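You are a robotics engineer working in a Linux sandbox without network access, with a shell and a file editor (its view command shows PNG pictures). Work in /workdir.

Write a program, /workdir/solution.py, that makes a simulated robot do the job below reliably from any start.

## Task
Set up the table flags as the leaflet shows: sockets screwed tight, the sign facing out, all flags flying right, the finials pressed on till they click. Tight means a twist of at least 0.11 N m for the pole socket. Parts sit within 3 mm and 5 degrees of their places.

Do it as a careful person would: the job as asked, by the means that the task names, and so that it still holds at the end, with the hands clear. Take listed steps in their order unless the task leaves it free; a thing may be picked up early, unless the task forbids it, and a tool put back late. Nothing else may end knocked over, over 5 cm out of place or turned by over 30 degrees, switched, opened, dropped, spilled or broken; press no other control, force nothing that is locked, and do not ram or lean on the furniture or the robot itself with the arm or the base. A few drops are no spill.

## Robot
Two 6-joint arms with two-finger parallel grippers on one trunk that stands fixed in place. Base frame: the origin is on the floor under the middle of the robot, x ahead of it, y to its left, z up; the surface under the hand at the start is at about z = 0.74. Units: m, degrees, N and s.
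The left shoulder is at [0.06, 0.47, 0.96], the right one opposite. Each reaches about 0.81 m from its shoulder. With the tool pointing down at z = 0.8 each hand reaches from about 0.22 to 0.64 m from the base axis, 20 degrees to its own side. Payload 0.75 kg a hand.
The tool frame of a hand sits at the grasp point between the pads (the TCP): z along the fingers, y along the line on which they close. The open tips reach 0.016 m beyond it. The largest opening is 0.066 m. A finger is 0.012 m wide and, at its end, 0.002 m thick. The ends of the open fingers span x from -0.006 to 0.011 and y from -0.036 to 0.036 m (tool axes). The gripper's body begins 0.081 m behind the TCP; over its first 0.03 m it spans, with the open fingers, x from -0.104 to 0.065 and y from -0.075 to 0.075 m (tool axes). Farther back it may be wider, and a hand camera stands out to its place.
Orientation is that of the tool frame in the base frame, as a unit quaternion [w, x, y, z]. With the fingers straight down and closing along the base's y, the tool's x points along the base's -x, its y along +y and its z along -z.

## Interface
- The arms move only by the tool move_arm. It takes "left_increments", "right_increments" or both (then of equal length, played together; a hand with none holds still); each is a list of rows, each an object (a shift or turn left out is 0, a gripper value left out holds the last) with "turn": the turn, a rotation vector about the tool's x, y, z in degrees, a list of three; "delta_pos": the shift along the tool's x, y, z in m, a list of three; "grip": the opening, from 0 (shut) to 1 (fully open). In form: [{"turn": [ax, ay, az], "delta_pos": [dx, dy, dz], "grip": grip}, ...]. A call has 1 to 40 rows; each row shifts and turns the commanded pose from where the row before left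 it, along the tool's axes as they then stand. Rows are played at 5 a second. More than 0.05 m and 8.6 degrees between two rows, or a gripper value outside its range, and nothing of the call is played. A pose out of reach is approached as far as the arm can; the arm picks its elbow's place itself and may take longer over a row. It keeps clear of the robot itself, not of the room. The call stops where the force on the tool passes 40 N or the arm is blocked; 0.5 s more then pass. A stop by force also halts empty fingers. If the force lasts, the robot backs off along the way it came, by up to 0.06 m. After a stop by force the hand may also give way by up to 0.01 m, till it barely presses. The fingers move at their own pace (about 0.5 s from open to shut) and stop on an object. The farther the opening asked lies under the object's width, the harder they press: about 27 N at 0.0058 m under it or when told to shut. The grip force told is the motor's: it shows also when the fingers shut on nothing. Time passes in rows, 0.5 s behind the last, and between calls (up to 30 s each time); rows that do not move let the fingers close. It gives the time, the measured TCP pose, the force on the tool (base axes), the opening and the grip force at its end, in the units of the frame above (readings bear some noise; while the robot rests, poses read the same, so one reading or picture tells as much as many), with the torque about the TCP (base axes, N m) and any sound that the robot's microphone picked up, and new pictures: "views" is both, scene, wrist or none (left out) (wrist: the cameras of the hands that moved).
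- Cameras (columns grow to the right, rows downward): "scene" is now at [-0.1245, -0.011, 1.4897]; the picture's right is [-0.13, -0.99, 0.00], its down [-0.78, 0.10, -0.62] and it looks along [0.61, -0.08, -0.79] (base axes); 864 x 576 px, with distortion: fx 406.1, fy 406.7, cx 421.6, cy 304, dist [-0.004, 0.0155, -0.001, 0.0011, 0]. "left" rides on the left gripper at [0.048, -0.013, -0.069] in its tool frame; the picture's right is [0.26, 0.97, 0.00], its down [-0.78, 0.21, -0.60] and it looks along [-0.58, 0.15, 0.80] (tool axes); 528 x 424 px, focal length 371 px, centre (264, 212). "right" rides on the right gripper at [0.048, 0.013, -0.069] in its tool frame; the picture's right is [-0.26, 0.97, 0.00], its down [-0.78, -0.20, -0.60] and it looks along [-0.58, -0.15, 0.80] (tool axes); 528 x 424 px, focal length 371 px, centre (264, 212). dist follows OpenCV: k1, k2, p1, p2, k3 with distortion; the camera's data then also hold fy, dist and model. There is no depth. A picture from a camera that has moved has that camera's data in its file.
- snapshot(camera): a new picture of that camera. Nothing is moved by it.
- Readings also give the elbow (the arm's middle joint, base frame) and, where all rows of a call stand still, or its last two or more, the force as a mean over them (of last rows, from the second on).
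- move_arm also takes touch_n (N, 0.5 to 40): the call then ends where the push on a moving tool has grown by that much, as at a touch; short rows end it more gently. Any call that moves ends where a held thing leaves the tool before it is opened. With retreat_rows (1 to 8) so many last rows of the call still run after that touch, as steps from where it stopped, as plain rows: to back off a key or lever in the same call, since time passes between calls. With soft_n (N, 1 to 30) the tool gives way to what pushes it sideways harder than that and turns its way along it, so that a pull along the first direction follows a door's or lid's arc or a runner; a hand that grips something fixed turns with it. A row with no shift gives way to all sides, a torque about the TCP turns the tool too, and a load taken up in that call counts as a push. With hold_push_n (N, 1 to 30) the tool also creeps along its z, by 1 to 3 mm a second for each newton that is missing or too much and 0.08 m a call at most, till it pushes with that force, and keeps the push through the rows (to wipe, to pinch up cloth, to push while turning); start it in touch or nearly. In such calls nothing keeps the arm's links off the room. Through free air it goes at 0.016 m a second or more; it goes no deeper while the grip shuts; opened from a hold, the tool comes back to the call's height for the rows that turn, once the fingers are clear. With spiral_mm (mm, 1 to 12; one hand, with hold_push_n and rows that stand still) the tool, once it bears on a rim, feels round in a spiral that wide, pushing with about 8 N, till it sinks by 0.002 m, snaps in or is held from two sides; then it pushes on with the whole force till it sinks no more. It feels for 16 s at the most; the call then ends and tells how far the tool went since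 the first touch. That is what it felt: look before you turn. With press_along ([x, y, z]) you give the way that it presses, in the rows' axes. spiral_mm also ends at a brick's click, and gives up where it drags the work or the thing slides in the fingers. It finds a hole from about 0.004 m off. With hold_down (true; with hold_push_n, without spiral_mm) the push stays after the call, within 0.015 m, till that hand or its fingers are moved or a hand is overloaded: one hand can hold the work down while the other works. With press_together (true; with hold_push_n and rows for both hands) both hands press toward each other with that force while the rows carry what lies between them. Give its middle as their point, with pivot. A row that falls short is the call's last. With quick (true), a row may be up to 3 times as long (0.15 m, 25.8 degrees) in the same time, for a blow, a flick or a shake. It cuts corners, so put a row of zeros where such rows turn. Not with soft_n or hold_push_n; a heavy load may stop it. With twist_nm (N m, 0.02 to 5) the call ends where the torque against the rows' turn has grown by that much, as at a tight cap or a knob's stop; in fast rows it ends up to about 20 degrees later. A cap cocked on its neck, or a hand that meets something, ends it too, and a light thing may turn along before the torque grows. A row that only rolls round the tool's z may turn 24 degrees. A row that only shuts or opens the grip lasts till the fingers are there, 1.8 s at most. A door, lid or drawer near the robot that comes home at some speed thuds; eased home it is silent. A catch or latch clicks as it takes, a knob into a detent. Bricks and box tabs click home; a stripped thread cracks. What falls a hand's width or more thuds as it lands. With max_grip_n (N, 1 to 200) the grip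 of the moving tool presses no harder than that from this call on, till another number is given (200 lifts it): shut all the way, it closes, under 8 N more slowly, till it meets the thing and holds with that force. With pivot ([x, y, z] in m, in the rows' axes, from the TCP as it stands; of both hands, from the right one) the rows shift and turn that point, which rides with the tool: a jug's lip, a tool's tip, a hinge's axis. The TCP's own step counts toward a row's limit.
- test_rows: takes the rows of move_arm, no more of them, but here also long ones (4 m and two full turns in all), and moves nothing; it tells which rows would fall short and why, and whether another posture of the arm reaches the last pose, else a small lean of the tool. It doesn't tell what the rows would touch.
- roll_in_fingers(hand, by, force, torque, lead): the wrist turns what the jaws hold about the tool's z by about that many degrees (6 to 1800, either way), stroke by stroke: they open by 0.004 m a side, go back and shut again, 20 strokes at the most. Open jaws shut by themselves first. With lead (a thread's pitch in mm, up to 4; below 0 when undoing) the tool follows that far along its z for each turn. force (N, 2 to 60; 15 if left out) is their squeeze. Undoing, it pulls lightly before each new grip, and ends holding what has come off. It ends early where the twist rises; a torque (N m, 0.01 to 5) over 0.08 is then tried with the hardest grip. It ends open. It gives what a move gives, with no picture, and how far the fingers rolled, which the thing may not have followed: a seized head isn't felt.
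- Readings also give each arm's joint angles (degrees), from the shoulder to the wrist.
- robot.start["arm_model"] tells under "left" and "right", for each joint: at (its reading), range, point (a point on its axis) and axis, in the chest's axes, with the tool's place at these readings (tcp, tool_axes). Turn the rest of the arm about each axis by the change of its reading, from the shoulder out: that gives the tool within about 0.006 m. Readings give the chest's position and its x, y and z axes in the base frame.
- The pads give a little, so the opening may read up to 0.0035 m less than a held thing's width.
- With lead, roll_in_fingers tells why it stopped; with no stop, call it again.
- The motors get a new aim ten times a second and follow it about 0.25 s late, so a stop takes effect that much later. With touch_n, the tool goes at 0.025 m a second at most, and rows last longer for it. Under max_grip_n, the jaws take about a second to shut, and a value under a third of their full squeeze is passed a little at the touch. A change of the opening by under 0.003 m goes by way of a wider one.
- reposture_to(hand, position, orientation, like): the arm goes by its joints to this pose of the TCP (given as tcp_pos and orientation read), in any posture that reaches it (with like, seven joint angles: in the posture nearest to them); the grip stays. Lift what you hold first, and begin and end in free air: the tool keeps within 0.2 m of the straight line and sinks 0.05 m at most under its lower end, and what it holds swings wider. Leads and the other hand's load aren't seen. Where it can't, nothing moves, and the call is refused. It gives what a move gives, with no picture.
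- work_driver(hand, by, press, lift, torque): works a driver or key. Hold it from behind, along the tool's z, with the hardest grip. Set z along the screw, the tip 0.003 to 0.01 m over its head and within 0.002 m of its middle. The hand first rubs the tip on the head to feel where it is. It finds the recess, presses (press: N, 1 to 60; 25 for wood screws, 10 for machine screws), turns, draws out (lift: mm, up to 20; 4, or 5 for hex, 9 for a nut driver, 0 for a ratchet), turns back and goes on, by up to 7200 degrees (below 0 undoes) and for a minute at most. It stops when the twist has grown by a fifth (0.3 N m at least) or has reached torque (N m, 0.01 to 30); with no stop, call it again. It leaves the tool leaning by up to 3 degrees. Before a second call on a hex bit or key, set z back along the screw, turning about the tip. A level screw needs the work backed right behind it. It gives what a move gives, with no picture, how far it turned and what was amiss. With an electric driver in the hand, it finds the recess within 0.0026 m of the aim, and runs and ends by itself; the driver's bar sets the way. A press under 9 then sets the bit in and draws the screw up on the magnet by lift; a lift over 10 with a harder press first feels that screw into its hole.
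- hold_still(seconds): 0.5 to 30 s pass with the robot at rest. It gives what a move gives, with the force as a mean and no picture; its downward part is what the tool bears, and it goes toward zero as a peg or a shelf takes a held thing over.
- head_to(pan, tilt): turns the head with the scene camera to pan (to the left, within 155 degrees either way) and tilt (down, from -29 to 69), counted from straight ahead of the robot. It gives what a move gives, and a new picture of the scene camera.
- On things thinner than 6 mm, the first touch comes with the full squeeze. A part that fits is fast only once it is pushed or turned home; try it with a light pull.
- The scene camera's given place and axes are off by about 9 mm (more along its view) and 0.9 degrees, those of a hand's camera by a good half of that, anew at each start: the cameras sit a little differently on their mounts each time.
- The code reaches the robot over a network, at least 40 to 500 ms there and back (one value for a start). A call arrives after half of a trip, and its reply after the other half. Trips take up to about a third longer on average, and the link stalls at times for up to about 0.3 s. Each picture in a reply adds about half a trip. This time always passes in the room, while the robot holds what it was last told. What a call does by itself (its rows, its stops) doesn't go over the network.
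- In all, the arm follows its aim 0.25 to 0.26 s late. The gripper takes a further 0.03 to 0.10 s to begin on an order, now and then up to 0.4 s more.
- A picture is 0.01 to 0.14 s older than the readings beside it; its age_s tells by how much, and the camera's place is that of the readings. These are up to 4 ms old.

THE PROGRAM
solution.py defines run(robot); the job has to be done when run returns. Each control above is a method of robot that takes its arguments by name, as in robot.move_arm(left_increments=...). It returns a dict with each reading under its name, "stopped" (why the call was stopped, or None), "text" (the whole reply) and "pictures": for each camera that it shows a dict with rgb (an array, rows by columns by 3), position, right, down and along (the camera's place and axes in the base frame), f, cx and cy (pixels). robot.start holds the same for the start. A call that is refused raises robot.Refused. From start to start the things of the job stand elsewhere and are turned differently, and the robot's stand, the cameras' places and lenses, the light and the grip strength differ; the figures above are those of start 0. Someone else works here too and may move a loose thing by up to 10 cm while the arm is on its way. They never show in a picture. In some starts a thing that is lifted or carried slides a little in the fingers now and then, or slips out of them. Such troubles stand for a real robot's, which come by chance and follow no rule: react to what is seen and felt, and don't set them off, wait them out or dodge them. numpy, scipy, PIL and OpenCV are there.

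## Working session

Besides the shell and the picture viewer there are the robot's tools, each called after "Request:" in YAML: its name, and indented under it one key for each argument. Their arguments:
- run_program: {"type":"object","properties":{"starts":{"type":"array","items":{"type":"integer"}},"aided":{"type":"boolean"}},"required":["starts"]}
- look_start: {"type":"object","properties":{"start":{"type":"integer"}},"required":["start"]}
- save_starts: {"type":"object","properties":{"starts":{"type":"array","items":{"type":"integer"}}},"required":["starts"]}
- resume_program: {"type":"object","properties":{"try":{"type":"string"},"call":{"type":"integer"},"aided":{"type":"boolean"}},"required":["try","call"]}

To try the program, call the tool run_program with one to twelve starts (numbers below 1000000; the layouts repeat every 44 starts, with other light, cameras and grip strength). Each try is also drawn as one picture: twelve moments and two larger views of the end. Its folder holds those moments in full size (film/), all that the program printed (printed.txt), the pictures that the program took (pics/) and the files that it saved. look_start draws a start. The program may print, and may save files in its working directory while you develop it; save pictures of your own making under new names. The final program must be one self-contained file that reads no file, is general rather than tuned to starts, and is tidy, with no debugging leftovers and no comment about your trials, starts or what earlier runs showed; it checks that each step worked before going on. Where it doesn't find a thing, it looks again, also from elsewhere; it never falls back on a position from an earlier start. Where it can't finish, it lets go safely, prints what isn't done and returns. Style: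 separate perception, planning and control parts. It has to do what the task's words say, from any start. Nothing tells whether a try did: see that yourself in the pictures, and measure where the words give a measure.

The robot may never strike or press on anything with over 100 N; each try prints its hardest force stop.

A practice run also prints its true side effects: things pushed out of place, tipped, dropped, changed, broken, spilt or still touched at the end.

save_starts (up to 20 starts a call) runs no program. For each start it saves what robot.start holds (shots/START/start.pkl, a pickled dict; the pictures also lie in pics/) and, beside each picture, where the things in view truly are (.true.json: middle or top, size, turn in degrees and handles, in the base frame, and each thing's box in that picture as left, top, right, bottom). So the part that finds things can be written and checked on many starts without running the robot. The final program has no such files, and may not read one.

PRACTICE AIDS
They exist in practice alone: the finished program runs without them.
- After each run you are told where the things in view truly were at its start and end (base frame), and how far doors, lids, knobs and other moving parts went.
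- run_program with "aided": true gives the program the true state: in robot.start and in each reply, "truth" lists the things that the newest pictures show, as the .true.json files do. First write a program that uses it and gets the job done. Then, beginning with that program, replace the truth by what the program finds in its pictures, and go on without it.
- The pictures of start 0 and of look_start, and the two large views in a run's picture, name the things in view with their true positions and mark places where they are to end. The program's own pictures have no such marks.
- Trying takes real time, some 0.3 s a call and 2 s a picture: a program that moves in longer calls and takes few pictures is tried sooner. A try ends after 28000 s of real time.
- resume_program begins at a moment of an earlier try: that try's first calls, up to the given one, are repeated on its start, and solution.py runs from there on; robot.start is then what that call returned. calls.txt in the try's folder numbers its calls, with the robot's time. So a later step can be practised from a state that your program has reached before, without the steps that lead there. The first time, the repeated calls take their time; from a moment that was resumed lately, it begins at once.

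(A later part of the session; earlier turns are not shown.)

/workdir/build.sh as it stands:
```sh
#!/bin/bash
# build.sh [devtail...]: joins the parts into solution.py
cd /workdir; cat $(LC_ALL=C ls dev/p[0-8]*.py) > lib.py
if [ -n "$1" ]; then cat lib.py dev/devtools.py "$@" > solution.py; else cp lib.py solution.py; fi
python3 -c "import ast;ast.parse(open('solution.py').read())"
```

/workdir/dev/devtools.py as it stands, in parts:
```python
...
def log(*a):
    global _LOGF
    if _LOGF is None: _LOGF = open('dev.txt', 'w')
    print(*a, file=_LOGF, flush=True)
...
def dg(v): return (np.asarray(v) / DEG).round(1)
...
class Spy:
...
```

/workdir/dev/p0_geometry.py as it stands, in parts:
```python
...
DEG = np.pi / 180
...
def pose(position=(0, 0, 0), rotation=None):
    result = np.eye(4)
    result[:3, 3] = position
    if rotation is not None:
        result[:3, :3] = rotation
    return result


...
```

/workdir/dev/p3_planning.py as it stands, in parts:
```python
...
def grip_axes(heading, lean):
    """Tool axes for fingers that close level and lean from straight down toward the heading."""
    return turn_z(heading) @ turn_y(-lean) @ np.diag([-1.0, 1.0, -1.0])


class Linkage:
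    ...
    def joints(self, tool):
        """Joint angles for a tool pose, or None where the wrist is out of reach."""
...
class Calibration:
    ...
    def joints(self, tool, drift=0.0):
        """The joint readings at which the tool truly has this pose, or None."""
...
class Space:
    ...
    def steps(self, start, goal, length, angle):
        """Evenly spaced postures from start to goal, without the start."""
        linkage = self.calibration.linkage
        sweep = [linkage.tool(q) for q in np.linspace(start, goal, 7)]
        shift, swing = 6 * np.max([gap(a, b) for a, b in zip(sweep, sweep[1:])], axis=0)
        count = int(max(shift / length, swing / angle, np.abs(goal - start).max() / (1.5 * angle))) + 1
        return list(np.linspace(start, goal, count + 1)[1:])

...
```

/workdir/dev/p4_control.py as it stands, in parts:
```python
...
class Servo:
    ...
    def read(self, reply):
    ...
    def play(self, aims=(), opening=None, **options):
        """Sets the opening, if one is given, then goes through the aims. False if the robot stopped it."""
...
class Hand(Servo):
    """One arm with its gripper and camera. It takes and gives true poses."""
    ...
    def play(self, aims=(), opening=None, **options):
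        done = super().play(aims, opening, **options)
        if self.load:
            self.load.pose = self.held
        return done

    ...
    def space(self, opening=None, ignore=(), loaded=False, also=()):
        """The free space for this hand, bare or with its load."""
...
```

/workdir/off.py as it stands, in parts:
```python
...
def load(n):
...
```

View /workdir/start0/pics/000_scene.png

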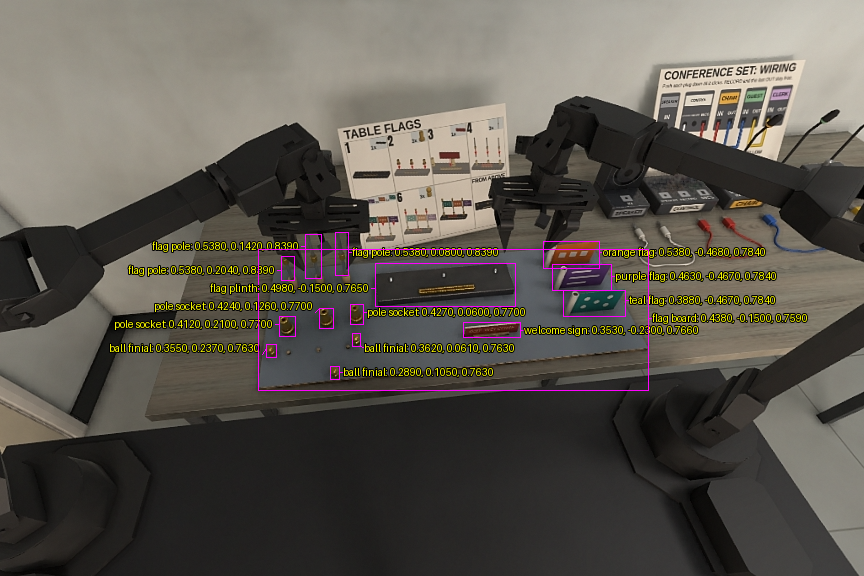

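```bash
cd /workdir && ls runs; cat runs/020_start6/dev.txt | cut -c1-220; cat shots/6/pics/000_scene.true.json | python3 -c "
import json,sys
d=json.load(sys.stdin)
for k,v in d.items():
    if k!='things': print(k,v)
for t in d['things']: print(t)"
```

```text
002_start1
005_start26
006_start7
007_start10
008_start7
009_start7
010_start7
011_start7
012_start7
013_start7
014_start7
015_start7
016_start6
017_start6
018_start11
018_start6
019_start10
020_start6
l look 1 c387 sup 0.85/453 inn [-0.5 -0.   0.4] 0.2
choose sign 1.2512407878009155 right 7
r look 2 c391 sup 0.99/52 inn [-0.1  1.4  1.1] 0.7
    find sign 0.90/175 moved [-0.2 -0.9 -0.6] c [-85.4 -80.9 765.4] tilt 0.7 T [-85 -80 766] -90 0
r look 3 c393 sup 0.98/30 inn [-0.  -0.1  0.2] 0.0
    find sign 0.82/204 moved [ 0.   0.8 -0.4] c [-85.4 -80.  764.9] tilt 0.8 T [-85 -80 766] -90 0
r look 4 c401 sup 1.00/29 inn [-0.1 -0.1 -0.3] 0.0 held 0.93/105 pad [  0.2 -18.8  22.3] c [-83.9 -77.4 800.5] tilt 2.7 T [-83 -77 802] -90 1
r look 5 c403 sup 0.87/204 inn [ 2.5 -0.5 -1.1] 0.5 held 0.99/106 pad [  0.  -18.9  22. ] c [ 32.1   1.3 815.3] tilt 0.3 T [ 33   5 814] -89 2
    miss [ -2.   -1.3 -16.3] 0.3
r look 6 c409 sup 0.82/171 inn [ 0.  -0.7 -0.3] 0.3 held 0.99/105 pad [  0.1 -18.7  22.1] c [ 32.2   1.1 798. ] tilt 0.3 T [ 33   5 798] -89 1
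    miss [-2.2 -1.1  1. ] 0.3
r look 7 c415 sup 0.86/175 inn [0.6 0.1 0.4] 0.1 held 0.99/104 pad [  0.  -18.8  22.2] c [ 31.1   0.7 800.8] tilt 0.5 T [ 32   4 801] -89 1
    miss [-1.2 -0.8 -1.8] 0.5
      sink 0.0 [3.6 2.4 7.6] [-7.2 -4.2  1.5]
      sink 2.0 [ 0.7 -1.8  4.3] [-14.7 -10.3   1.3]
      sink 0.0 [-0.6 -0.2  1.1] [-1.1 -2.3  1.2]
      sink 0 [-0.1  1.1  1. ] [3.8 2.3 2.2]
      sink 2.0 [0.4 1.2 0.2] [10.4  7.6  6.9]
      sink 4.0 [0.2 1.1 0.2] [4.4 5.3 7.5]
depth -0.00022763516484258783
r look 8 c425 sup 0.85/162 inn [-0.1  0.2 -0. ] 0.2 held 1.00/104 pad [ -0.  -18.8  22.3] c [ 29.9   1.1 795.2] tilt 0.7 T [ 30   5 795] -90 1
r look 9 c428 sup 0.67/423 inn [-0.2 -0.2  0.1] 0.1
    find sign 0.85/169 moved [-0.3 -0.4 -0.6] c [ 29.4   0.9 794.6] tilt 1.3 T [ 29   4 791] -89 3
CHECKPOINT sign call 429
choose pole 0.40126726032245225 left 0
l look 10 c432 sup 0.00/0 inn [-0.2 -0.9  0.2] 0.1
    find pole 0.44/291 moved [ 3.  -1.9  0.5] c [102.7 228.4 839.5] tilt 0.3 T [100 230 839] -90 0
l look 11 c434 sup 0.00/0 inn [-0.1 -0.3  0.1] 0.0
    find pole 0.45/297 moved [-0.2  0.4  1.1] c [102.4 228.8 840.6] tilt 0.3 T [100 230 839] -90 0
l look 12 c441 sup 0.00/0 inn [-0.6 -0.  -0.2] 0.1 held 0.68/167 pad [ 1.6  0.9 50.8] c [101.1 228.2 877.8] tilt 0.6 T [100 230 876] -90 0
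l look 13 c443 sup 0.55/7 inn [-1.7 -1.2 -0.6] 0.3 held 0.83/171 pad [ 2.   1.1 50.8] c [ 72.1 124.9 911.3] tilt 0.4 T [ 72 127 909] -110 0
    find socket 0.99/8 moved [-0.5  2.9  0.3] c [ 73.5 127.8 792.3] tilt 0.1 T [ 71 129 792] 51 0
    holder step None
    settled 2 [0.2 0.5 5. ]
l look 14 c447 sup 0.95/12 inn [ 0.  -0.   0.1] 0.0 held 0.81/172 pad [ 2.2  1.3 50.4] c [ 73.9 125.2 908.3] tilt 0.1 T [ 73 127 906] -110 0
    find socket 0.95/12 moved [-0.3  2.6  0.5] c [ 73.7 127.6 792.5] tilt 0.1 T [ 71 129 792] 51 0
    holder step (array([-0.4,  2.5,  0.6]), array([ 0.1,  0. , -0. ]))
r look 15 c448 sup 0.69/243 inn [-0.9 -1.7 -0.5] 0.5
    find socket 0.88/70 moved [ 0.2 -0.   0.2] c [ 74.1 125.  792.2] tilt 0.4 T [ 71 129 792] 51 0
    find pole 0.53/138 moved [ 2.3 -0.2 -0.5] c [ 75.3 122.9 907.4] tilt 0.8 T [ 74 127 906] -110 0
    watcher step (array([-2.3, -0.6,  0.9]), array([-0. ,  0.4,  0. ])) sd [0.3 0.6 0.5]
    settled 3 [0.2 0.5 2.6]
r look 16 c452 sup 0.68/241 inn [-0.3 -0.   0. ] 0.1
    find socket 0.84/70 moved [0.3 0.2 0.2] c [ 74.2 125.3 792.2] tilt 0.4 T [ 71 129 792] 51 0
    find pole 0.59/144 moved [ 0.4  0.5 -0.1] c [ 74.  126.5 905.8] tilt 0.4 T [ 72 129 905] -110 0
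    watcher step (array([-0.3, -0.1, -0. ]), array([ 0. ,  0.1, -0. ])) sd [0.3 0.7 0.5]
    settled 1 [0.1 0.4 2.5]
r look 17 c454 sup 0.69/241 inn [-0. -0.  0.] 0.0
    find socket 0.83/70 moved [0.3 0.2 0.1] c [ 74.1 125.2 792.1] tilt 0.4 T [ 71 129 792] 51 0
    find pole 0.60/137 moved [ 0.5 -0.1  0.6] c [ 71.8 126.1 906.1] tilt 1.8 T [ 72 129 905] -110 0
    watcher step (array([-0.5, -0. , -0.3]), array([ 0. ,  0.6, -0. ])) sd [0.3 0.8 0.5]
    settled 2 [0.2 0.4 5.8]
r look 18 c457 sup 0.68/241 inn [-0.1 -0.   0.2] 0.0
    find socket 0.84/73 moved [0.4 0.3 0.2] c [ 74.2 125.3 792.2] tilt 0.4 T [ 71 129 792] 51 0
    find pole 0.57/139 moved [ 0.1  0.1 -0.1] c [ 74.  126.2 909. ] tilt 0.3 T [ 72 129 908] -110 1
    watcher step (array([ 0., -0.,  0.]), array([ 0. , -0.2,  0. ])) sd [0.3 0.8 0.5]
      sink 0.0 [ 0.8 -0.   3.7] [-9.2  9.2  2. ]
      sink 0.0 [1.1 0.4 1. ] [-7.9  9.1  1.9]
      sink 0.0 [ 0.4 -0.5 -0.6] [ 1.  -2.   2.8]
      sink 0.0 [ 0.6 -0.3 -0.8] [ 1.  -1.5  4.1]
      sink 2.0 [-1.8  0.5 -9.8] [-4.   5.9  2.5]
      sink 0.0 [  0.1   0.3 -25.8] [-4.7  5.   5.3]
      sink 0 [  0.4   0.1 -25.8] [-3.8  2.1  6.3]
      sink 2.0 [  0.7   0.1 -26.1] [ 3.5 -5.6  8. ]
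      sink 4.0 [ -0.5  -0.  -26. ] [-3.9  4.9 11.2]
    depth 26.0
r look 19 c468 sup 0.69/242 inn [0.1 0.  0.8] 0.1
    find pole 0.40/171 moved [ 1.9 -0.2 -0.3] c [ 75.8 128.1 878. ] tilt 2.8 T [ 71 130 876] -112 0
r look 20 c471 sup 0.70/242 inn [0.1 0.3 0.1] 0.1
    find pole 0.53/213 moved [ 1.5  0.2 -0.1] c [ 70.9 129.1 878.3] tilt 1.3 T [ 71 129 876] -112 0
CHECKPOINT pole125 call 472
choose pole 0.45419758209621297 left 0
l look 21 c476 sup 0.00/0 inn [ 0.2 -0.6  0.3] 0.1
    find pole 0.43/290 moved [ 3.4 -0.9  1.1] c [102.7 291.3 840.1] tilt 0.4 T [100 292 839] -90 0
l look 22 c478 sup 0.00/0 inn [0.5 0.4 1. ] 0.4
    find pole 0.46/290 moved [-0.3 -0.1  0.9] c [102.3 291.1 841.1] tilt 0.5 T [100 292 839] -90 0
l look 23 c485 sup 0.00/0 inn [-0.8 -0.3 -0.2] 0.1 held 0.46/157 pad [ 0.5  0.4 52. ] c [103.9 289.9 885.8] tilt 1.5 T [102 291 884] -90 1
l look 24 c489 sup 0.00/0 inn [0.3 0.2 0.5] 0.1 held 0.85/163 pad [ 0.7  0.8 52.1] c [ 72.7   1.1 913.8] tilt 1.4 T [ 72   2 912] -170 1
    find socket 0.00/0 moved [0. 0. 0.] c [ 74.   0. 792.] tilt 0.0 T [ 73   4 792] -76 0
    holder step None
    settled 6 [1.4 1.8 4.3]
l look 25 c497 sup 0.52/9 inn [-0.4 -0.2 -0.2] 0.0 held 0.79/162 pad [ 0.9  1.2 52.1] c [ 75.3   0.8 907.8] tilt 1.1 T [ 76   2 906] -168 1
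    find socket 0.99/7 moved [1.3 3.  0.1] c [ 75.2   2.9 792.1] tilt 0.1 T [ 73   4 792] -76 0
    holder step None
r look 26 c498 sup 0.68/384 inn [-1.8 -0.2 -0.7] 0.2
    find socket 0.77/89 moved [-0.1  0.   0.3] c [ 73.8   0.  792.3] tilt 0.3 T [ 73   4 792] -76 0
    find pole 0.60/141 moved [ 1.9 -1.5 -1. ] c [ 76.   -0.4 907.1] tilt 0.8 T [ 76   1 906] -168 1
    watcher step (array([-1.9,  1.4,  1. ]), array([0.1, 0.2, 0. ])) sd [0.5 1.2 0.5]
    settled 5 [-0.3 -0.3  5. ]
r look 27 c504 sup 0.67/383 inn [-0.4 -0.2  0.2] 0.0
    find socket 0.68/89 moved [-0.2 -0.1 -0. ] c [ 73.7  -0.1 792. ] tilt 0.1 T [ 73   4 792] -76 0
    find pole 0.60/138 moved [-0.  -1.  -0.9] c [ 71.2  -0.8 907. ] tilt 1.4 T [ 72   2 906] -167 1
    watcher step (array([-0.1,  0.6,  0.7]), array([ 0.2,  0.6, -0. ])) sd [0.4 0.9 0.5]
    settled 6 [ 0.2 -1.7  7.3]
r look 28 c511 sup 0.67/385 inn [-0.4 -0.1  0.3] 0.1
    find socket 0.71/89 moved [-0.1  0.1  0.2] c [ 73.8   0.1 792.2] tilt 0.2 T [ 73   4 792] -76 0
    find pole 0.62/134 moved [ 0.7 -1.   0.8] c [ 72.7  -1.3 911.3] tilt 1.4 T [ 73   2 910] -167 1
    watcher step (array([-0.7,  0.5, -0.5]), array([ 0.1,  0.3, -0. ])) sd [0.4 0.8 0.4]
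    settled 6 [ 1.3 -0.4  4.5]
r look 29 c518 sup 0.68/384 inn [0.  0.  0.3] 0.0
    find socket 0.73/89 moved [-0.1  0.1  0.2] c [ 73.8   0.1 792.2] tilt 0.2 T [ 73   4 792] -76 0
    find pole 0.64/137 moved [-0.3 -0.1  0. ] c [ 73.1  -0.1 907.7] tilt 1.0 T [ 73   3 906] -167 1
    watcher step (array([0.2, 0. , 0. ]), array([0. , 0.1, 0. ])) sd [0.3 0.8 0.4]
      sink 0.0 [-0.5 -0.3  0.3] [-3.7  4.6  3.3]
      sink 0 [ 0.9  1.5 -4.9] [-5.3  6.8  2.5]
      sink 0 [ 0.4  1.7 -8.9] [-5.9  6.6  2.6]
      sink 0 [  1.    2.4 -26.3] [-1.1  1.3  5.5]
      sink 0 [  1.2   1.6 -26.5] [-3.4  4.7  7.4]
      sink 2.0 [  1.1   1.1 -26.6] [-5.6  6.8  9.6]
      sink 4.0 [  0.9   1.  -26.6] [-7.2  9.1 10.8]
    depth 26.6
r look 30 c527 sup 0.66/373 inn [0.  0.1 0.6] 0.1
    find pole 0.58/174 moved [ 1.3 -0.   5.8] c [ 76.3   3.6 883.3] tilt 1.7 T [ 75   4 876] -166 1
r look 31 c530 sup 0.68/384 inn [-0.  -0.   0.1] 0.0
    find pole 0.52/216 moved [ 2.6 -0.3 -0.8] c [ 74.8   4.  876.8] tilt 0.5 T [ 73   4 876] -166 0
CHECKPOINT pole0 call 531
CHECKPOINT poles call 533
[[ 0.1 -0.8 -0.9  0.5  0.3 -0.4]
 [ 0.6  0.9  0.1  0.6  0.4 -0.3]] [[-0.9 -2.5  2.1  0.3 -1.4 -0.1]
 [-0.2 -1.1  3.1  0.4 -1.3  0. ]]
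time_s 0.0
{'name': 'flag pole', 'centre': [0.588, 0.18, 0.839], 'size': [0.014, 0.014, 0.18], 'yaw': -90.0, 'tilt': 0, 'foot_top_z': [0.749, 0.929], 'box': [385, 272, 391, 315]}
{'name': 'teal flag', 'centre': [0.438, -0.367, 0.784], 'size': [0.119, 0.014, 0.07], 'yaw': -90.0, 'tilt': 0, 'foot_top_z': [0.749, 0.819], 'box': [571, 360, 632, 384]}
{'name': 'flag pole', 'centre': [0.588, 0.242, 0.839], 'size': [0.014, 0.014, 0.18], 'yaw': -90.0, 'tilt': 0, 'foot_top_z': [0.749, 0.929], 'box': [364, 281, 370, 313]}
{'name': 'orange flag', 'centre': [0.588, -0.368, 0.784], 'size': [0.119, 0.014, 0.07], 'yaw': -90.0, 'tilt': 0, 'foot_top_z': [0.749, 0.819], 'box': [561, 318, 614, 339]}
{'name': 'flag pole', 'centre': [0.588, 0.304, 0.839], 'size': [0.014, 0.014, 0.18], 'yaw': -90.0, 'tilt': 0, 'foot_top_z': [0.749, 0.929], 'box': [338, 270, 349, 312]}
{'name': 'purple flag', 'centre': [0.513, -0.368, 0.784], 'size': [0.119, 0.014, 0.07], 'yaw': -90.0, 'tilt': 0, 'foot_top_z': [0.749, 0.819], 'box': [566, 337, 622, 360]}
{'name': 'welcome sign', 'centre': [0.403, -0.13, 0.766], 'size': [0.12, 0.004, 0.034], 'yaw': -90.0, 'tilt': 0, 'foot_top_z': [0.749, 0.783], 'box': [476, 373, 528, 387]}
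{'name': 'pole socket', 'centre': [0.461, 0.188, 0.77], 'size': [0.028, 0.027, 0.042], 'yaw': 39.0, 'tilt': 0, 'foot_top_z': [0.749, 0.791], 'box': [374, 342, 385, 359]}
{'name': 'ball finial', 'centre': [0.33, 0.169, 0.763], 'size': [0.017, 0.017, 0.029], 'yaw': 132.0, 'tilt': 0, 'foot_top_z': [0.749, 0.778], 'box': [372, 390, 379, 401]}
{'name': 'pole socket', 'centre': [0.503, 0.263, 0.77], 'size': [0.028, 0.027, 0.042], 'yaw': 42.0, 'tilt': 0, 'foot_top_z': [0.749, 0.791], 'box': [350, 328, 360, 344]}
{'name': 'ball finial', 'centre': [0.443, 0.232, 0.763], 'size': [0.017, 0.017, 0.029], 'yaw': -23.0, 'tilt': 0, 'foot_top_z': [0.749, 0.778], 'box': [357, 350, 364, 360]}
{'name': 'pole socket', 'centre': [0.519, 0.317, 0.77], 'size': [0.028, 0.027, 0.042], 'yaw': -113.0, 'tilt': 0, 'foot_top_z': [0.749, 0.791], 'box': [332, 322, 343, 339]}
{'name': 'ball finial', 'centre': [0.434, 0.29, 0.763], 'size': [0.017, 0.017, 0.029], 'yaw': 32.0, 'tilt': 0, 'foot_top_z': [0.749, 0.778], 'box': [335, 351, 342, 361]}
{'name': 'flag board', 'centre': [0.488, -0.05, 0.759], 'size': [0.82, 0.32, 0.039], 'yaw': -90.0, 'tilt': 0, 'foot_top_z': [0.74, 0.779], 'box': [300, 302, 650, 428]}
{'name': 'flag plinth', 'centre': [0.548, -0.05, 0.765], 'size': [0.32, 0.085, 0.032], 'yaw': -90.0, 'tilt': 0, 'foot_top_z': [0.749, 0.781], 'box': [410, 317, 530, 355]}
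```

```bash
cd /workdir && ls -la --time-style=full-iso runs/018_start11 runs/018_start6 runs/019_start10 runs/020_start6 | cut -c24-200; tail -3 runs/018_start11/times.txt runs/018_start6/times.txt; cat dev/x6.py; awk '{s+=$3; r+=$4} END{print s, r}' runs/018_start11/times.txt;  awk '{s+=$3; r+=$4} END{print s, r}' runs/018_start6/times.txt; awk '{s+=$3; r+=$4; n++} END{print s, r, n}' runs/020_start6/times.txt; cat runs/020_start6/times.txt | head -50; nproc; free -g
```

```text
nt   4096 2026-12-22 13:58:46.076807708 +0000 .
nt   4096 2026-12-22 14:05:10.980823943 +0000 ..
nt     17 1970-01-01 00:00:00.000000000 +0000 calls.txt
nt    218 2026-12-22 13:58:22.630940959 +0000 dev.txt
nt   4096 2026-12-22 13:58:46.064807707 +0000 film
nt 860559 1970-01-01 00:00:00.000000000 +0000 film.png
nt   4096 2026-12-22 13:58:18.104125201 +0000 pics
nt    713 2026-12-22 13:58:22.630940959 +0000 printed.txt
nt  50092 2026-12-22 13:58:17.712088881 +0000 solution.py
nt     26 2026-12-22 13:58:22.628727697 +0000 times.txt



nt    4096 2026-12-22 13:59:39.444809959 +0000 .
nt    4096 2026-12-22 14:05:10.980823943 +0000 ..
nt    2474 1970-01-01 00:00:00.000000000 +0000 calls.txt
nt  104459 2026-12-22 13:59:31.958386126 +0000 data.pkl
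nt    1306 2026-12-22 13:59:31.959833447 +0000 dev.txt
nt    4096 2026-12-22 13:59:39.412809958 +0000 film
nt 1196097 1970-01-01 00:00:00.000000000 +0000 film.png
nt    4096 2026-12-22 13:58:17.959223557 +0000 pics
nt       0 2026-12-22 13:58:17.931475138 +0000 printed.txt
nt   50092 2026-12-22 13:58:17.548987054 +0000 solution.py
nt    3476 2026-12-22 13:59:31.954089723 +0000 times.txt



nt    4096 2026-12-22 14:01:38.220814969 +0000 .
nt    4096 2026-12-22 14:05:10.980823943 +0000 ..
nt    1577 1970-01-01 00:00:00.000000000 +0000 calls.txt
nt    1645 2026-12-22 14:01:32.268963059 +0000 dev.txt
nt    4096 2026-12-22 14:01:38.208814968 +0000 film
nt 1091630 1970-01-01 00:00:00.000000000 +0000 film.png
nt    4096 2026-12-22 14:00:45.564867923 +0000 pics
nt       0 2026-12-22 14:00:45.535100352 +0000 printed.txt
nt   49663 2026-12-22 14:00:45.220102517 +0000 solution.py
nt       0 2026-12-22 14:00:45.824812759 +0000 times.txt



nt    4096 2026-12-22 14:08:13.972831661 +0000 .
nt    4096 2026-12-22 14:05:10.980823943 +0000 ..
nt   11006 1970-01-01 00:00:00.000000000 +0000 calls.txt
nt   24010 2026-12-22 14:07:47.194729946 +0000 ck_pole0.pkl
nt   24010 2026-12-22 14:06:41.537769295 +0000 ck_pole125.pkl
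nt   24010 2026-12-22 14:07:51.511500754 +0000 ck_poles.pkl
nt   24010 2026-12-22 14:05:51.871432461 +0000 ck_sign.pkl
nt    4096 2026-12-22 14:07:45.032830440 +0000 dbg
nt    8289 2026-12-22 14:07:51.511500754 +0000 dev.txt
nt    4096 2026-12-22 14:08:13.960831660 +0000 film
nt 1103024 1970-01-01 00:00:00.000000000 +0000 film.png
nt    4096 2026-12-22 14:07:44.985130496 +0000 pics
nt       0 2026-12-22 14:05:11.318951915 +0000 printed.txt
nt   62046 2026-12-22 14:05:10.989829900 +0000 solution.py
nt    4116 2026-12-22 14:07:51.508211841 +0000 times.txt
def run(robot):
    L, R = (Hand(robot, s, pose([-.45, 0, 0]), []) for s in ('left', 'right'))
    L.other, R.other = R, L
    L.travel(pose([-.1, .15, 1.05], grip_axes(-.6, 0)))
    def seq(name, row, n):
        out = []
        for k in range(n):
            L.read(robot.move_arm(left_increments=row if isinstance(row, list) else [row])); out.append(L.q / DEG)
        out = np.array(out); out -= out[0]
        log(name)
        for j in range(6): log('  q%d' % j, ' '.join('%d' % round(100 * v) for v in out[:, j]))
    seq('tiny', {'delta_pos': [0, 1e-6, 0]}, 10)
    seq('roll .05', {'turn': [0, 0, .05]}, 25)
    seq('y .3mm', {'delta_pos': [0, .0003, 0]}, 30)
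    seq('there and back', [{'delta_pos': [0, -.01, 0]}, {'delta_pos': [0, .01, 0]}], 10)
    seq('there and slowly back', [{'delta_pos': [0, -.01, 0]}] + [{'delta_pos': [0, .001, 0]}] * 10, 8)
4.13 6.3
73.25 129.7
154.6 181.3 147
387 move_arm 1.20 0.8 1 0.3
388 move_arm 2.40 5.8 0 0.5
389 move_arm 0.78 1.4 0 0.5
390 move_arm 1.60 3.6 0 0.6
391 move_arm 0.80 0.8 1 0.7
392 move_arm 0.49 1.1 0 0.7
393 move_arm 0.77 0.7 1 0.8
394 move_arm 0.46 1.1 0 0.8
395 move_arm 0.37 0.8 0 0.8
396 move_arm 0.39 0.8 0 0.9
397 move_arm 0.35 0.7 0 0.9
398 move_arm 0.34 0.8 0 0.9
399 move_arm 0.57 0.9 0 0.9
400 move_arm 1.11 1.8 0 0.9
401 move_arm 0.87 0.8 1 0.9
402 move_arm 1.38 2.2 0 1.0
403 move_arm 0.89 0.8 1 1.0
404 move_arm 1.17 1.7 0 1.1
405 move_arm 0.60 0.7 0 1.1
406 move_arm 0.96 0.8 0 1.1
407 move_arm 0.85 0.7 0 1.1
408 move_arm 0.49 0.8 0 1.1
409 move_arm 1.33 0.8 1 1.1
410 move_arm 0.62 0.9 0 1.3
411 move_arm 0.50 0.7 0 1.3
412 move_arm 0.62 1.0 0 1.3
413 move_arm 0.52 0.7 0 1.3
414 move_arm 0.52 0.8 0 1.3
415 move_arm 0.89 0.8 1 1.3
416 move_arm 0.58 0.9 0 1.4
417 move_arm 0.51 0.7 0 1.4
418 move_arm 0.62 1.0 0 1.4
419 move_arm 0.61 1.0 0 1.4
420 move_arm 0.92 0.9 0 1.4
421 move_arm 0.68 1.0 0 1.4
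422 move_arm 1.27 0.9 0 1.4
423 move_arm 1.46 1.0 0 1.4
424 move_arm 1.07 0.8 0 1.4
425 move_arm 1.36 0.7 1 1.4
426 move_arm 1.36 1.1 0 1.5
427 move_arm 1.70 1.4 0 1.5
428 move_arm 0.72 0.8 1 1.5
429 move_arm 1.85 4.2 0 1.7
430 move_arm 1.87 4.4 0 1.9
431 move_arm 0.52 1.1 0 1.9
432 move_arm 0.72 0.8 1 1.9
433 move_arm 0.59 1.3 0 2.0
434 move_arm 0.75 0.7 1 2.0
435 move_arm 0.55 1.1 0 2.1
436 move_arm 0.38 0.8 0 2.1
2
               total        used        free      shared  buff/cache   available
Mem:               3           0           3           0           0           3
Swap:              0           0           0tail: option used in invalid context -- 3
```

```bash
cd /workdir && cat runs/019_start10/dev.txt; cat runs/018_start6/dev.txt; grep -h "call" runs/016_start6/dev.txt | sed 's/\[call [0-9]* t=[0-9.]*\]//' | cut -c1-300 | sort | uniq -c | sort -rn | head -20; python3 -c "
import pickle
s=pickle.load(open('shots/6/start.pkl','rb'))
print(s.keys()); print(s['text'])"
```

```text
tiny
  q0 0 -1 -1 -1 -1 0 0 1 2 2
  q1 0 0 0 1 1 1 0 3 2 2
  q2 0 -1 -4 -7 -10 -11 -12 -17 -19 -19
  q3 0 0 0 0 0 0 0 1 1 1
  q4 0 -1 -3 1 0 -1 -1 1 0 0
  q5 0 0 0 0 0 0 0 0 0 0
roll .05
  q0 0 0 -2 -1 -2 -2 -2 -1 2 3 3 3 4 3 3 3 2 2 2 2 1 1 1 2 1
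  q1 0 3 1 3 3 5 5 2 5 7 7 9 11 11 12 12 12 12 12 12 14 16 16 17 17
  q2 0 -8 -21 -27 -29 -34 -35 -33 -53 -57 -59 -61 -65 -67 -68 -70 -71 -71 -71 -71 -71 -75 -75 -76 -77
  q3 0 0 -1 -1 -1 -1 -1 20 -9 -9 -9 -9 -8 -8 -9 11 11 11 11 11 11 11 11 11 10
  q4 0 20 27 31 29 32 31 25 52 54 52 50 53 51 50 29 28 28 28 28 27 31 31 45 44
  q5 0 0 0 0 -10 -10 -10 -90 -90 -90 -90 -90 -90 -90 -90 -120 -120 -120 -120 -120 -120 -120 -120 -150 -150
y .3mm
  q0 0 1 0 0 -1 -1 -2 -2 -2 -3 -4 -6 -8 -21 -22 -22 -24 -34 -35 -37 -49 -49 -50 -53 -70 -71 -72 -74 -77 -92
  q1 0 1 1 1 1 1 2 2 2 3 3 4 4 3 3 3 4 3 3 3 2 2 1 2 -1 0 -2 -3 -2 1
  q2 0 -1 -2 -2 -1 0 -1 -1 0 0 1 3 3 5 5 5 6 7 7 7 7 8 10 11 14 16 20 21 23 22
  q3 0 0 0 0 0 0 -1 -1 -1 -1 -2 -3 1 -1 -1 -1 -2 -2 -3 1 0 0 0 -1 0 -1 -1 -2 2 -1
  q4 0 -1 -2 -2 -1 -1 -2 -2 -1 -2 -1 0 0 -6 -5 -5 -5 -4 -4 -4 -4 -13 -10 -10 -16 -15 -19 -17 -16 -19
  q5 0 0 0 -10 -10 -20 -20 -20 -30 -30 -30 -30 -30 -50 -50 -50 -50 -60 -60 -60 -80 -80 -80 -90 -100 -100 -110 -110 -110 -120
there and back
  q0 0 -11 -6 -11 2 -1 -14 -7 -11 -3
  q1 0 -3 -4 -4 0 -2 -1 -6 -4 -5
  q2 0 1 2 2 -1 3 -2 6 7 12
  q3 0 0 -3 -1 1 0 8 7 10 9
  q4 0 3 14 24 9 3 -11 -20 -10 5
  q5 0 -10 -10 -10 0 0 -10 -10 -10 -10
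there and slowly back
  q0 0 -1 -7 2 3 -1 0 -8
  q1 0 3 3 2 0 3 2 3
  q2 0 -19 -22 -19 -18 -20 -19 -20
  q3 0 0 2 1 1 -1 0 1
  q4 0 9 6 0 -8 -2 -10 -12
  q5 0 -10 -10 0 0 0 0 -10
time_s: 129.7
left_tcp_pos: [0.358, 0.2281, 0.9226]
left_orientation: [0.124, 0.296, 0.945, -0.06]
left_ft_force: [0.1, 0.9, 2.2]
left_mean force: [-0.72, 2.06, 1.68]
left_ft_torque: [0.03, 0.03, -0.01]
left_opening: 0.0662
left_finger_force: 0.1
left_joint angles: [38.4, 1.3, 0.0, 117.4, 1.9, 45.6, 2.4]
left_elbow: [0.111, 0.4285, 1.2582]
right_tcp_pos: [0.3245, -0.1394, 1.0558]
right_orientation: [-0.005, -0.002, 1.0, -0.008]
right_ft_force: [-1.2, -0.8, -0.2]
right_mean force: [0.01, 0.03, 0.2]
right_ft_torque: [0.02, 0.01, 0.01]
right_opening: 0.0657
right_finger_force: 0.0
right_joint angles: [51.4, 13.5, 0.0, 73.2, 0.0, 94.4, 51.1]
right_elbow: [0.1419, -0.3704, 1.2389]
left joints allow a turn about the tool's z of: [170.0, -170.0]
chest position: [0.0001, -0.0001, 0.9599]
chest axes: [[1.0, 0.0, 0.0], [0.0, 1.0, 0.0], [0.0, 0.0, 1.0]]
head pan, tilt: [6.8, 43.7]
{'left_tcp_pos': [0.358, 0.2281, 0.9226], 'left_orientation': [0.124, 0.296, 0.945, -0.06], 'left_ft_force': [0.1, 0.9, 2.2], 'left_mean force': [-0.72, 2.06, 1.68], 'left_ft_torque': [0.03, 0.03, -0.01], 'left_opening': 0.0662, 'left_finger_force': 0.1, 'left_joint angles': [38.4, 1.3, 0.0, 117.4, 1.9, 45.6, 2.4], 'left_elbow': [0.111, 0.4285, 1.2582], "left joints allow a turn about the tool's z of": [170.0, -170.0]}
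      4     stopped in row 3 (left hand): the torque grew by the amount asked; the commanded pose is now the measured one
      3     stopped in row 4 (left hand): the torque grew by the amount asked; the commanded pose is now the measured one
      1 CHECKPOINT tight125 call 153
      1 CHECKPOINT tight0 call 386
      1 CHECKPOINT setup call 21
      1 CHECKPOINT on125 call 56
      1 CHECKPOINT on0 call 188
      1     stopped in row 5 (left hand): the torque grew by the amount asked; the commanded pose is now the measured one
      1     stopped in row 15 (left hand): the torque grew by the amount asked; the commanded pose is now the measured one
dict_keys(['stopped', 'text', 'time_s', 'left_tcp_pos', 'left_orientation', 'left_ft_force', 'left_ft_torque', 'left_opening', 'left_finger_force', 'left_joint angles', 'left_elbow', 'right_tcp_pos', 'right_orientation', 'right_ft_force', 'right_ft_torque', 'right_opening', 'right_finger_force', 'right_joint angles', 'right_elbow', 'chest position', 'chest axes', 'head pan, tilt', 'pictures', 'arm_model'])
time_s: 0.0
left_tcp_pos: [0.3537, 0.2234, 1.0508]
left_orientation: [-0.008, 0.001, 1.0, 0.007]
left_ft_force: [-0.8, 0.5, 1.3]
left_ft_torque: [0.03, -0.04, 0.01]
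left_opening: 0.0662
left_finger_force: 0.0
left_joint angles: [40.0, 5.4, 0.0, 85.1, 0.0, 90.7, 39.9]
left_elbow: [0.1274, 0.4144, 1.2507]
right_tcp_pos: [0.3245, -0.139, 1.0553]
right_orientation: [-0.006, -0.002, 1.0, -0.008]
right_ft_force: [0.5, 0.6, -0.4]
right_ft_torque: [0.01, 0.01, 0.02]
right_opening: 0.0657
right_finger_force: 0.2
right_joint angles: [51.4, 13.6, 0.0, 73.0, 0.0, 94.5, 51.1]
right_elbow: [0.14, -0.3681, 1.2374]
chest position: [0.0001, -0.0001, 0.9599]
chest axes: [[1.0, -0.0004, 0.0], [0.0004, 1.0, 0.0], [0.0, 0.0, 1.0]]
head pan, tilt: [6.8, 43.7]
```

```bash
cd /workdir && for n in 0 1 2 3 4 5 6 7; do python3 -c "
import pickle
s=pickle.load(open('shots/$n/start.pkl','rb'))
print([s[k] for k in ('left_tcp_pos','left_orientation','right_tcp_pos','right_orientation')], s.get('head pan, tilt'))"; done; grep -l reposture runs/*/calls.txt
```

```text
[[0.3421, 0.0875, 1.0283], [-0.007, 0.003, 1.0, 0.009], [0.3376, -0.2473, 1.0381], [-0.007, 0.001, 1.0, -0.006]] [-7.6, 51.8]
[[0.3843, 0.2612, 1.0677], [-0.008, 0.002, 1.0, 0.004], [0.338, -0.0993, 1.0436], [-0.007, -0.002, 1.0, -0.01]] [-0.2, 52.2]
[[0.3432, 0.2878, 1.0991], [-0.008, 0.001, 1.0, 0.005], [0.3509, -0.0179, 1.0077], [-0.007, -0.004, 1.0, -0.011]] [11.3, 48.2]
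[[0.4005, 0.2879, 1.0587], [-0.009, 0.001, 1.0, 0.005], [0.3503, -0.0154, 0.9694], [-0.007, -0.005, 1.0, -0.011]] [4.6, 47.0]
[[0.3463, 0.2344, 1.0321], [-0.008, 0.002, 1.0, 0.006], [0.3482, -0.0454, 1.0179], [-0.007, -0.004, 1.0, -0.009]] [-0.5, 42.7]
[[0.3433, 0.081, 0.971], [-0.007, 0.002, 1.0, 0.01], [0.3139, -0.1642, 1.0441], [-0.005, -0.002, 1.0, -0.007]] [-0.5, 48.4]
[[0.3537, 0.2234, 1.0508], [-0.008, 0.001, 1.0, 0.007], [0.3245, -0.139, 1.0553], [-0.006, -0.002, 1.0, -0.008]] [6.8, 43.7]
[[0.3386, 0.2465, 1.0729], [-0.007, 0.002, 1.0, 0.007], [0.2827, -0.0582, 1.0631], [-0.006, -0.003, 1.0, -0.01]] [-10.9, 60.1]
```

```bash
cd /workdir && cat > dev/x7.py <<'EOF'
def run(robot):
    robot = Spy(robot)
    L, R = (Hand(robot, s, pose([-.45, 0, 0]), []) for s in ('left', 'right'))
    L.other, R.other = R, L
    data = []
    rng = np.random.default_rng(1)
    def quat(t):
        x, y, z, w = Rotation.from_matrix(t[:3, :3]).as_quat(); return [w, x, y, z]
    for h in (R, L):
        s = -h.linkage.sign
        t = pose([.30, .40 * s, 1.08], grip_axes(-s * .3, 0))
        r = robot.reposture_to(hand=h.side, position=t[:3, 3].tolist(), orientation=quat(t)); h.read(r)
        log(r['text'][:900]); h.command = h.linkage.joints(t); log(dg(h.command), dg(h.q), dg(h.command - h.q))
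    h = L
    def go(tag, aims):
        h.play(aims); data.append((tag, h.command.copy(), h.q.copy(), h.reply['time_s']))
    for p, hd, lean in (((.35, .3, .95), -.5, 20), ((.5, .15, 1.0), -.6, 50), ((.3, .1, .93), -1, 30), ((.55, .35, 1.0), -.2, 60)):
        q = h.linkage.joints(pose(p, grip_axes(hd, lean * DEG)))
        go('far', h.space().steps(h.command, q, .03, 7 * DEG))
        for dither in (0, 1):
            for k in range(10):
                t = q + rng.choice([-1, 1], 6) * rng.uniform(.9, 1.6, 6) * DEG * [1, 1, 1, 1, 1, 1]
                if dither: go('d', [t + np.array([0, 0, 0, 0, 0, 1.5 * DEG]), t])
                else: go('n', [t])
        for dither in (0, 1):
            for k in range(10):
                t = h.command + np.r_[0, 0, 0, rng.uniform(-.3, .3, 3)] * DEG
                if dither: go('wd', [t + np.array([0, 0, 0, 0, 0, 1.5 * DEG]), t])
                else: go('wn', [t])
    pickle.dump(data, open('data.pkl', 'wb'))
EOF
./build.sh dev/x7.py
```

```text
(no output)
```

Request:
run_program:
  starts: [6,11,12,13]
  aided: true

```text
start 6: the program ran to its end; ended at 155 s after 166 calls; force stops 0; side effects: none; picture: runs/021_start6/film.png
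truly, at the start (base frame, m): flag pole middle [0.588, 0.18, 0.839], turned -90.0 degrees; teal flag middle [0.438, -0.367, 0.784], turned -90.0 degrees; flag pole middle [0.588, 0.242, 0.839], turned -90.0 degrees; orange flag middle [0.588, -0.368, 0.784], turned -90.0 degrees; flag pole middle [0.588, 0.304, 0.839], turned -90.0 degrees; purple flag middle [0.513, -0.368, 0.784], turned -90.0 degrees; welcome sign middle [0.403, -0.13, 0.766], turned -90.0 degrees; pole socket middle [0.461, 0.188, 0.77], turned 39.0 degrees; ball finial middle [0.33, 0.169, 0.763], turned 132.0 degrees; pole socket middle [0.503, 0.263, 0.77], turned 42.0 degrees; ball finial middle [0.443, 0.232, 0.763], turned -23.0 degrees; pole socket middle [0.519, 0.317, 0.77], turned -113.0 degrees; ball finial middle [0.434, 0.29, 0.763], turned 32.0 degrees; flag board middle [0.488, -0.05, 0.759], turned -90.0 degrees; flag plinth middle [0.548, -0.05, 0.765], turned -90.0 degrees
truly, at the end (base frame, m): flag pole middle [0.588, 0.18, 0.839], turned -90.0 degrees; teal flag middle [0.438, -0.367, 0.784], turned -90.0 degrees; flag pole middle [0.588, 0.242, 0.839], turned -90.0 degrees; orange flag middle [0.588, -0.368, 0.784], turned -90.0 degrees; flag pole middle [0.588, 0.304, 0.839], turned -90.0 degrees; purple flag middle [0.513, -0.368, 0.784], turned -90.0 degrees; welcome sign middle [0.403, -0.13, 0.766], turned -90.0 degrees; pole socket middle [0.461, 0.188, 0.77], turned 39.0 degrees; ball finial middle [0.33, 0.169, 0.763], turned 132.0 degrees; pole socket middle [0.503, 0.263, 0.77], turned 42.0 degrees; ball finial middle [0.443, 0.232, 0.763], turned -23.0 degrees; pole socket middle [0.519, 0.317, 0.77], turned -113.0 degrees; ball finial middle [0.434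, 0.29, 0.763], turned 32.0 degrees

start 11: the program ran to its end; ended at 156 s after 166 calls; force stops 0; side effects: none; picture: runs/021_start11/film.png
truly, at the start (base frame, m): flag pole middle [0.538, 0.08, 0.839], turned -90.0 degrees; teal flag middle [0.388, -0.467, 0.784], turned -90.0 degrees; flag pole middle [0.538, 0.142, 0.839], turned -90.0 degrees; orange flag middle [0.538, -0.467, 0.784], turned -90.0 degrees; flag pole middle [0.538, 0.204, 0.839], turned -90.0 degrees; purple flag middle [0.463, -0.467, 0.784], turned -90.0 degrees; welcome sign middle [0.353, -0.23, 0.766], turned -90.0 degrees; pole socket middle [0.491, 0.113, 0.77], turned -32.0 degrees; ball finial middle [0.422, 0.064, 0.763], turned -79.0 degrees; pole socket middle [0.497, 0.168, 0.77], turned -126.0 degrees; ball finial middle [0.412, 0.128, 0.763], turned 92.0 degrees; pole socket middle [0.537, 0.256, 0.77], turned 94.0 degrees; ball finial middle [0.518, 0.325, 0.754], turned -179.0 degrees; flag board middle [0.438, -0.15, 0.759], turned -90.0 degrees; flag plinth middle [0.498, -0.15, 0.765], turned -90.0 degrees
truly, at the end (base frame, m): flag pole middle [0.538, 0.08, 0.839], turned -90.0 degrees; teal flag middle [0.388, -0.467, 0.784], turned -90.0 degrees; flag pole middle [0.538, 0.142, 0.839], turned -90.0 degrees; orange flag middle [0.538, -0.467, 0.784], turned -90.0 degrees; flag pole middle [0.538, 0.204, 0.839], turned -90.0 degrees; purple flag middle [0.463, -0.467, 0.784], turned -90.0 degrees; welcome sign middle [0.353, -0.23, 0.766], turned -90.0 degrees; pole socket middle [0.491, 0.113, 0.77], turned -32.0 degrees; ball finial middle [0.422, 0.064, 0.763], turned -79.0 degrees; pole socket middle [0.497, 0.168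, 0.77], turned -126.0 degrees; ball finial middle [0.412, 0.128, 0.763], turned 92.0 degrees; pole socket middle [0.537, 0.256, 0.77], turned 94.0 degrees; ball finial middle [0.518, 0.325, 0.754], turned -179.0 degrees; flag board middle [0.438, -0.15, 0.759], turned -90.0 degrees; flag plinth middle [0.498, -0.15, 0.765], turned -90.0 degrees

start 12: the program ran to its end; ended at 212 s after 166 calls; force stops 0; side effects: none; picture: runs/021_start12/film.png
truly, at the start (base frame, m): flag pole middle [0.538, 0.18, 0.839], turned -90.0 degrees; teal flag middle [0.388, -0.367, 0.784], turned -90.0 degrees; flag pole middle [0.538, 0.242, 0.839], turned -90.0 degrees; orange flag middle [0.538, -0.368, 0.784], turned -90.0 degrees; flag pole middle [0.538, 0.304, 0.839], turned -90.0 degrees; purple flag middle [0.463, -0.367, 0.784], turned -90.0 degrees; welcome sign middle [0.353, -0.13, 0.766], turned -90.0 degrees; pole socket middle [0.498, 0.196, 0.77], turned 77.0 degrees; ball finial middle [0.384, 0.15, 0.763], turned -35.0 degrees; pole socket middle [0.493, 0.251, 0.77], turned -61.0 degrees; ball finial middle [0.347, 0.224, 0.763], turned -7.0 degrees; pole socket middle [0.47, 0.325, 0.77], turned 93.0 degrees; ball finial middle [0.296, 0.283, 0.763], turned -77.0 degrees; flag board middle [0.438, -0.05, 0.759], turned -90.0 degrees; flag plinth middle [0.498, -0.05, 0.765], turned -90.0 degrees; flag leaflet middle [0.758, -0.102, 0.873], turned -83.0 degrees
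truly, at the end (base frame, m): flag pole middle [0.538, 0.18, 0.839], turned -90.0 degrees; teal flag middle [0.388, -0.367, 0.784], turned -90.0 degrees; flag pole middle [0.538, 0.242, 0.839], turned -90.0 degrees; orange flag middle [0.538, -0.368, 0.784], turned -90.0 degrees; flag pole middle [0.538, 0.304, 0.839], turned -90.0 degrees; purple flag middle [0.463, -0.367, 0.784], turned -90.0 degrees; welcome sign middle [0.353, -0.13, 0.766], turned -90.0 degrees; pole socket middle [0.498, 0.196, 0.77], turned 77.0 degrees; ball finial middle [0.384, 0.15, 0.763], turned -35.0 degrees; pole socket middle [0.493, 0.251, 0.77], turned -61.0 degrees; ball finial middle [0.347, 0.224, 0.763], turned -7.0 degrees; pole socket middle [0.47, 0.325, 0.77], turned 93.0 degrees; ball finial middle [0.296, 0.283, 0.763], turned -77.0 degrees; flag plinth middle [0.498, -0.05, 0.765], turned -90.0 degrees

start 13: the program ran to its end; ended at 160 s after 166 calls; force stops 0; side effects: none; picture: runs/021_start13/film.png
truly, at the start (base frame, m): flag pole middle [0.538, 0.08, 0.839], turned -90.0 degrees; teal flag middle [0.388, -0.467, 0.784], turned -90.0 degrees; flag pole middle [0.538, 0.142, 0.839], turned -90.0 degrees; orange flag middle [0.538, -0.468, 0.784], turned -90.0 degrees; flag pole middle [0.538, 0.204, 0.839], turned -90.0 degrees; purple flag middle [0.463, -0.467, 0.784], turned -90.0 degrees; welcome sign middle [0.353, -0.23, 0.766], turned -90.0 degrees; pole socket middle [0.498, 0.047, 0.77], turned -31.0 degrees; ball finial middle [0.399, 0.026, 0.763], turned -106.0 degrees; pole socket middle [0.445, 0.128, 0.77], turned -166.0 degrees; ball finial middle [0.386, 0.151, 0.763], turned 8.0 degrees; pole socket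 middle [0.492, 0.258, 0.77], turned -37.0 degrees; ball finial middle [0.318, 0.192, 0.763], turned 168.0 degrees; flag board middle [0.438, -0.15, 0.759], turned -90.0 degrees; flag plinth middle [0.498, -0.15, 0.765], turned -90.0 degrees; flag leaflet middle [0.741, -0.045, 0.873], turned -92.0 degrees
truly, at the end (base frame, m): flag pole middle [0.538, 0.08, 0.839], turned -90.0 degrees; teal flag middle [0.388, -0.467, 0.784], turned -90.0 degrees; flag pole middle [0.538, 0.142, 0.839], turned -90.0 degrees; orange flag middle [0.538, -0.468, 0.784], turned -90.0 degrees; flag pole middle [0.538, 0.204, 0.839], turned -90.0 degrees; purple flag middle [0.463, -0.467, 0.784], turned -90.0 degrees; welcome sign middle [0.353, -0.23, 0.766], turned -90.0 degrees; pole socket middle [0.498, 0.047, 0.77], turned -31.0 degrees; ball finial middle [0.399, 0.026, 0.763], turned -106.0 degrees; pole socket middle [0.445, 0.128, 0.77], turned -166.0 degrees; ball finial middle [0.386, 0.151, 0.763], turned 8.0 degrees; pole socket middle [0.492, 0.258, 0.77], turned -37.0 degrees; ball finial middle [0.318, 0.192, 0.763], turned 168.0 degrees; flag board middle [0.438, -0.15, 0.759], turned -90.0 degrees; flag plinth middle [0.498, -0.15, 0.765], turned -90.0 degrees
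```

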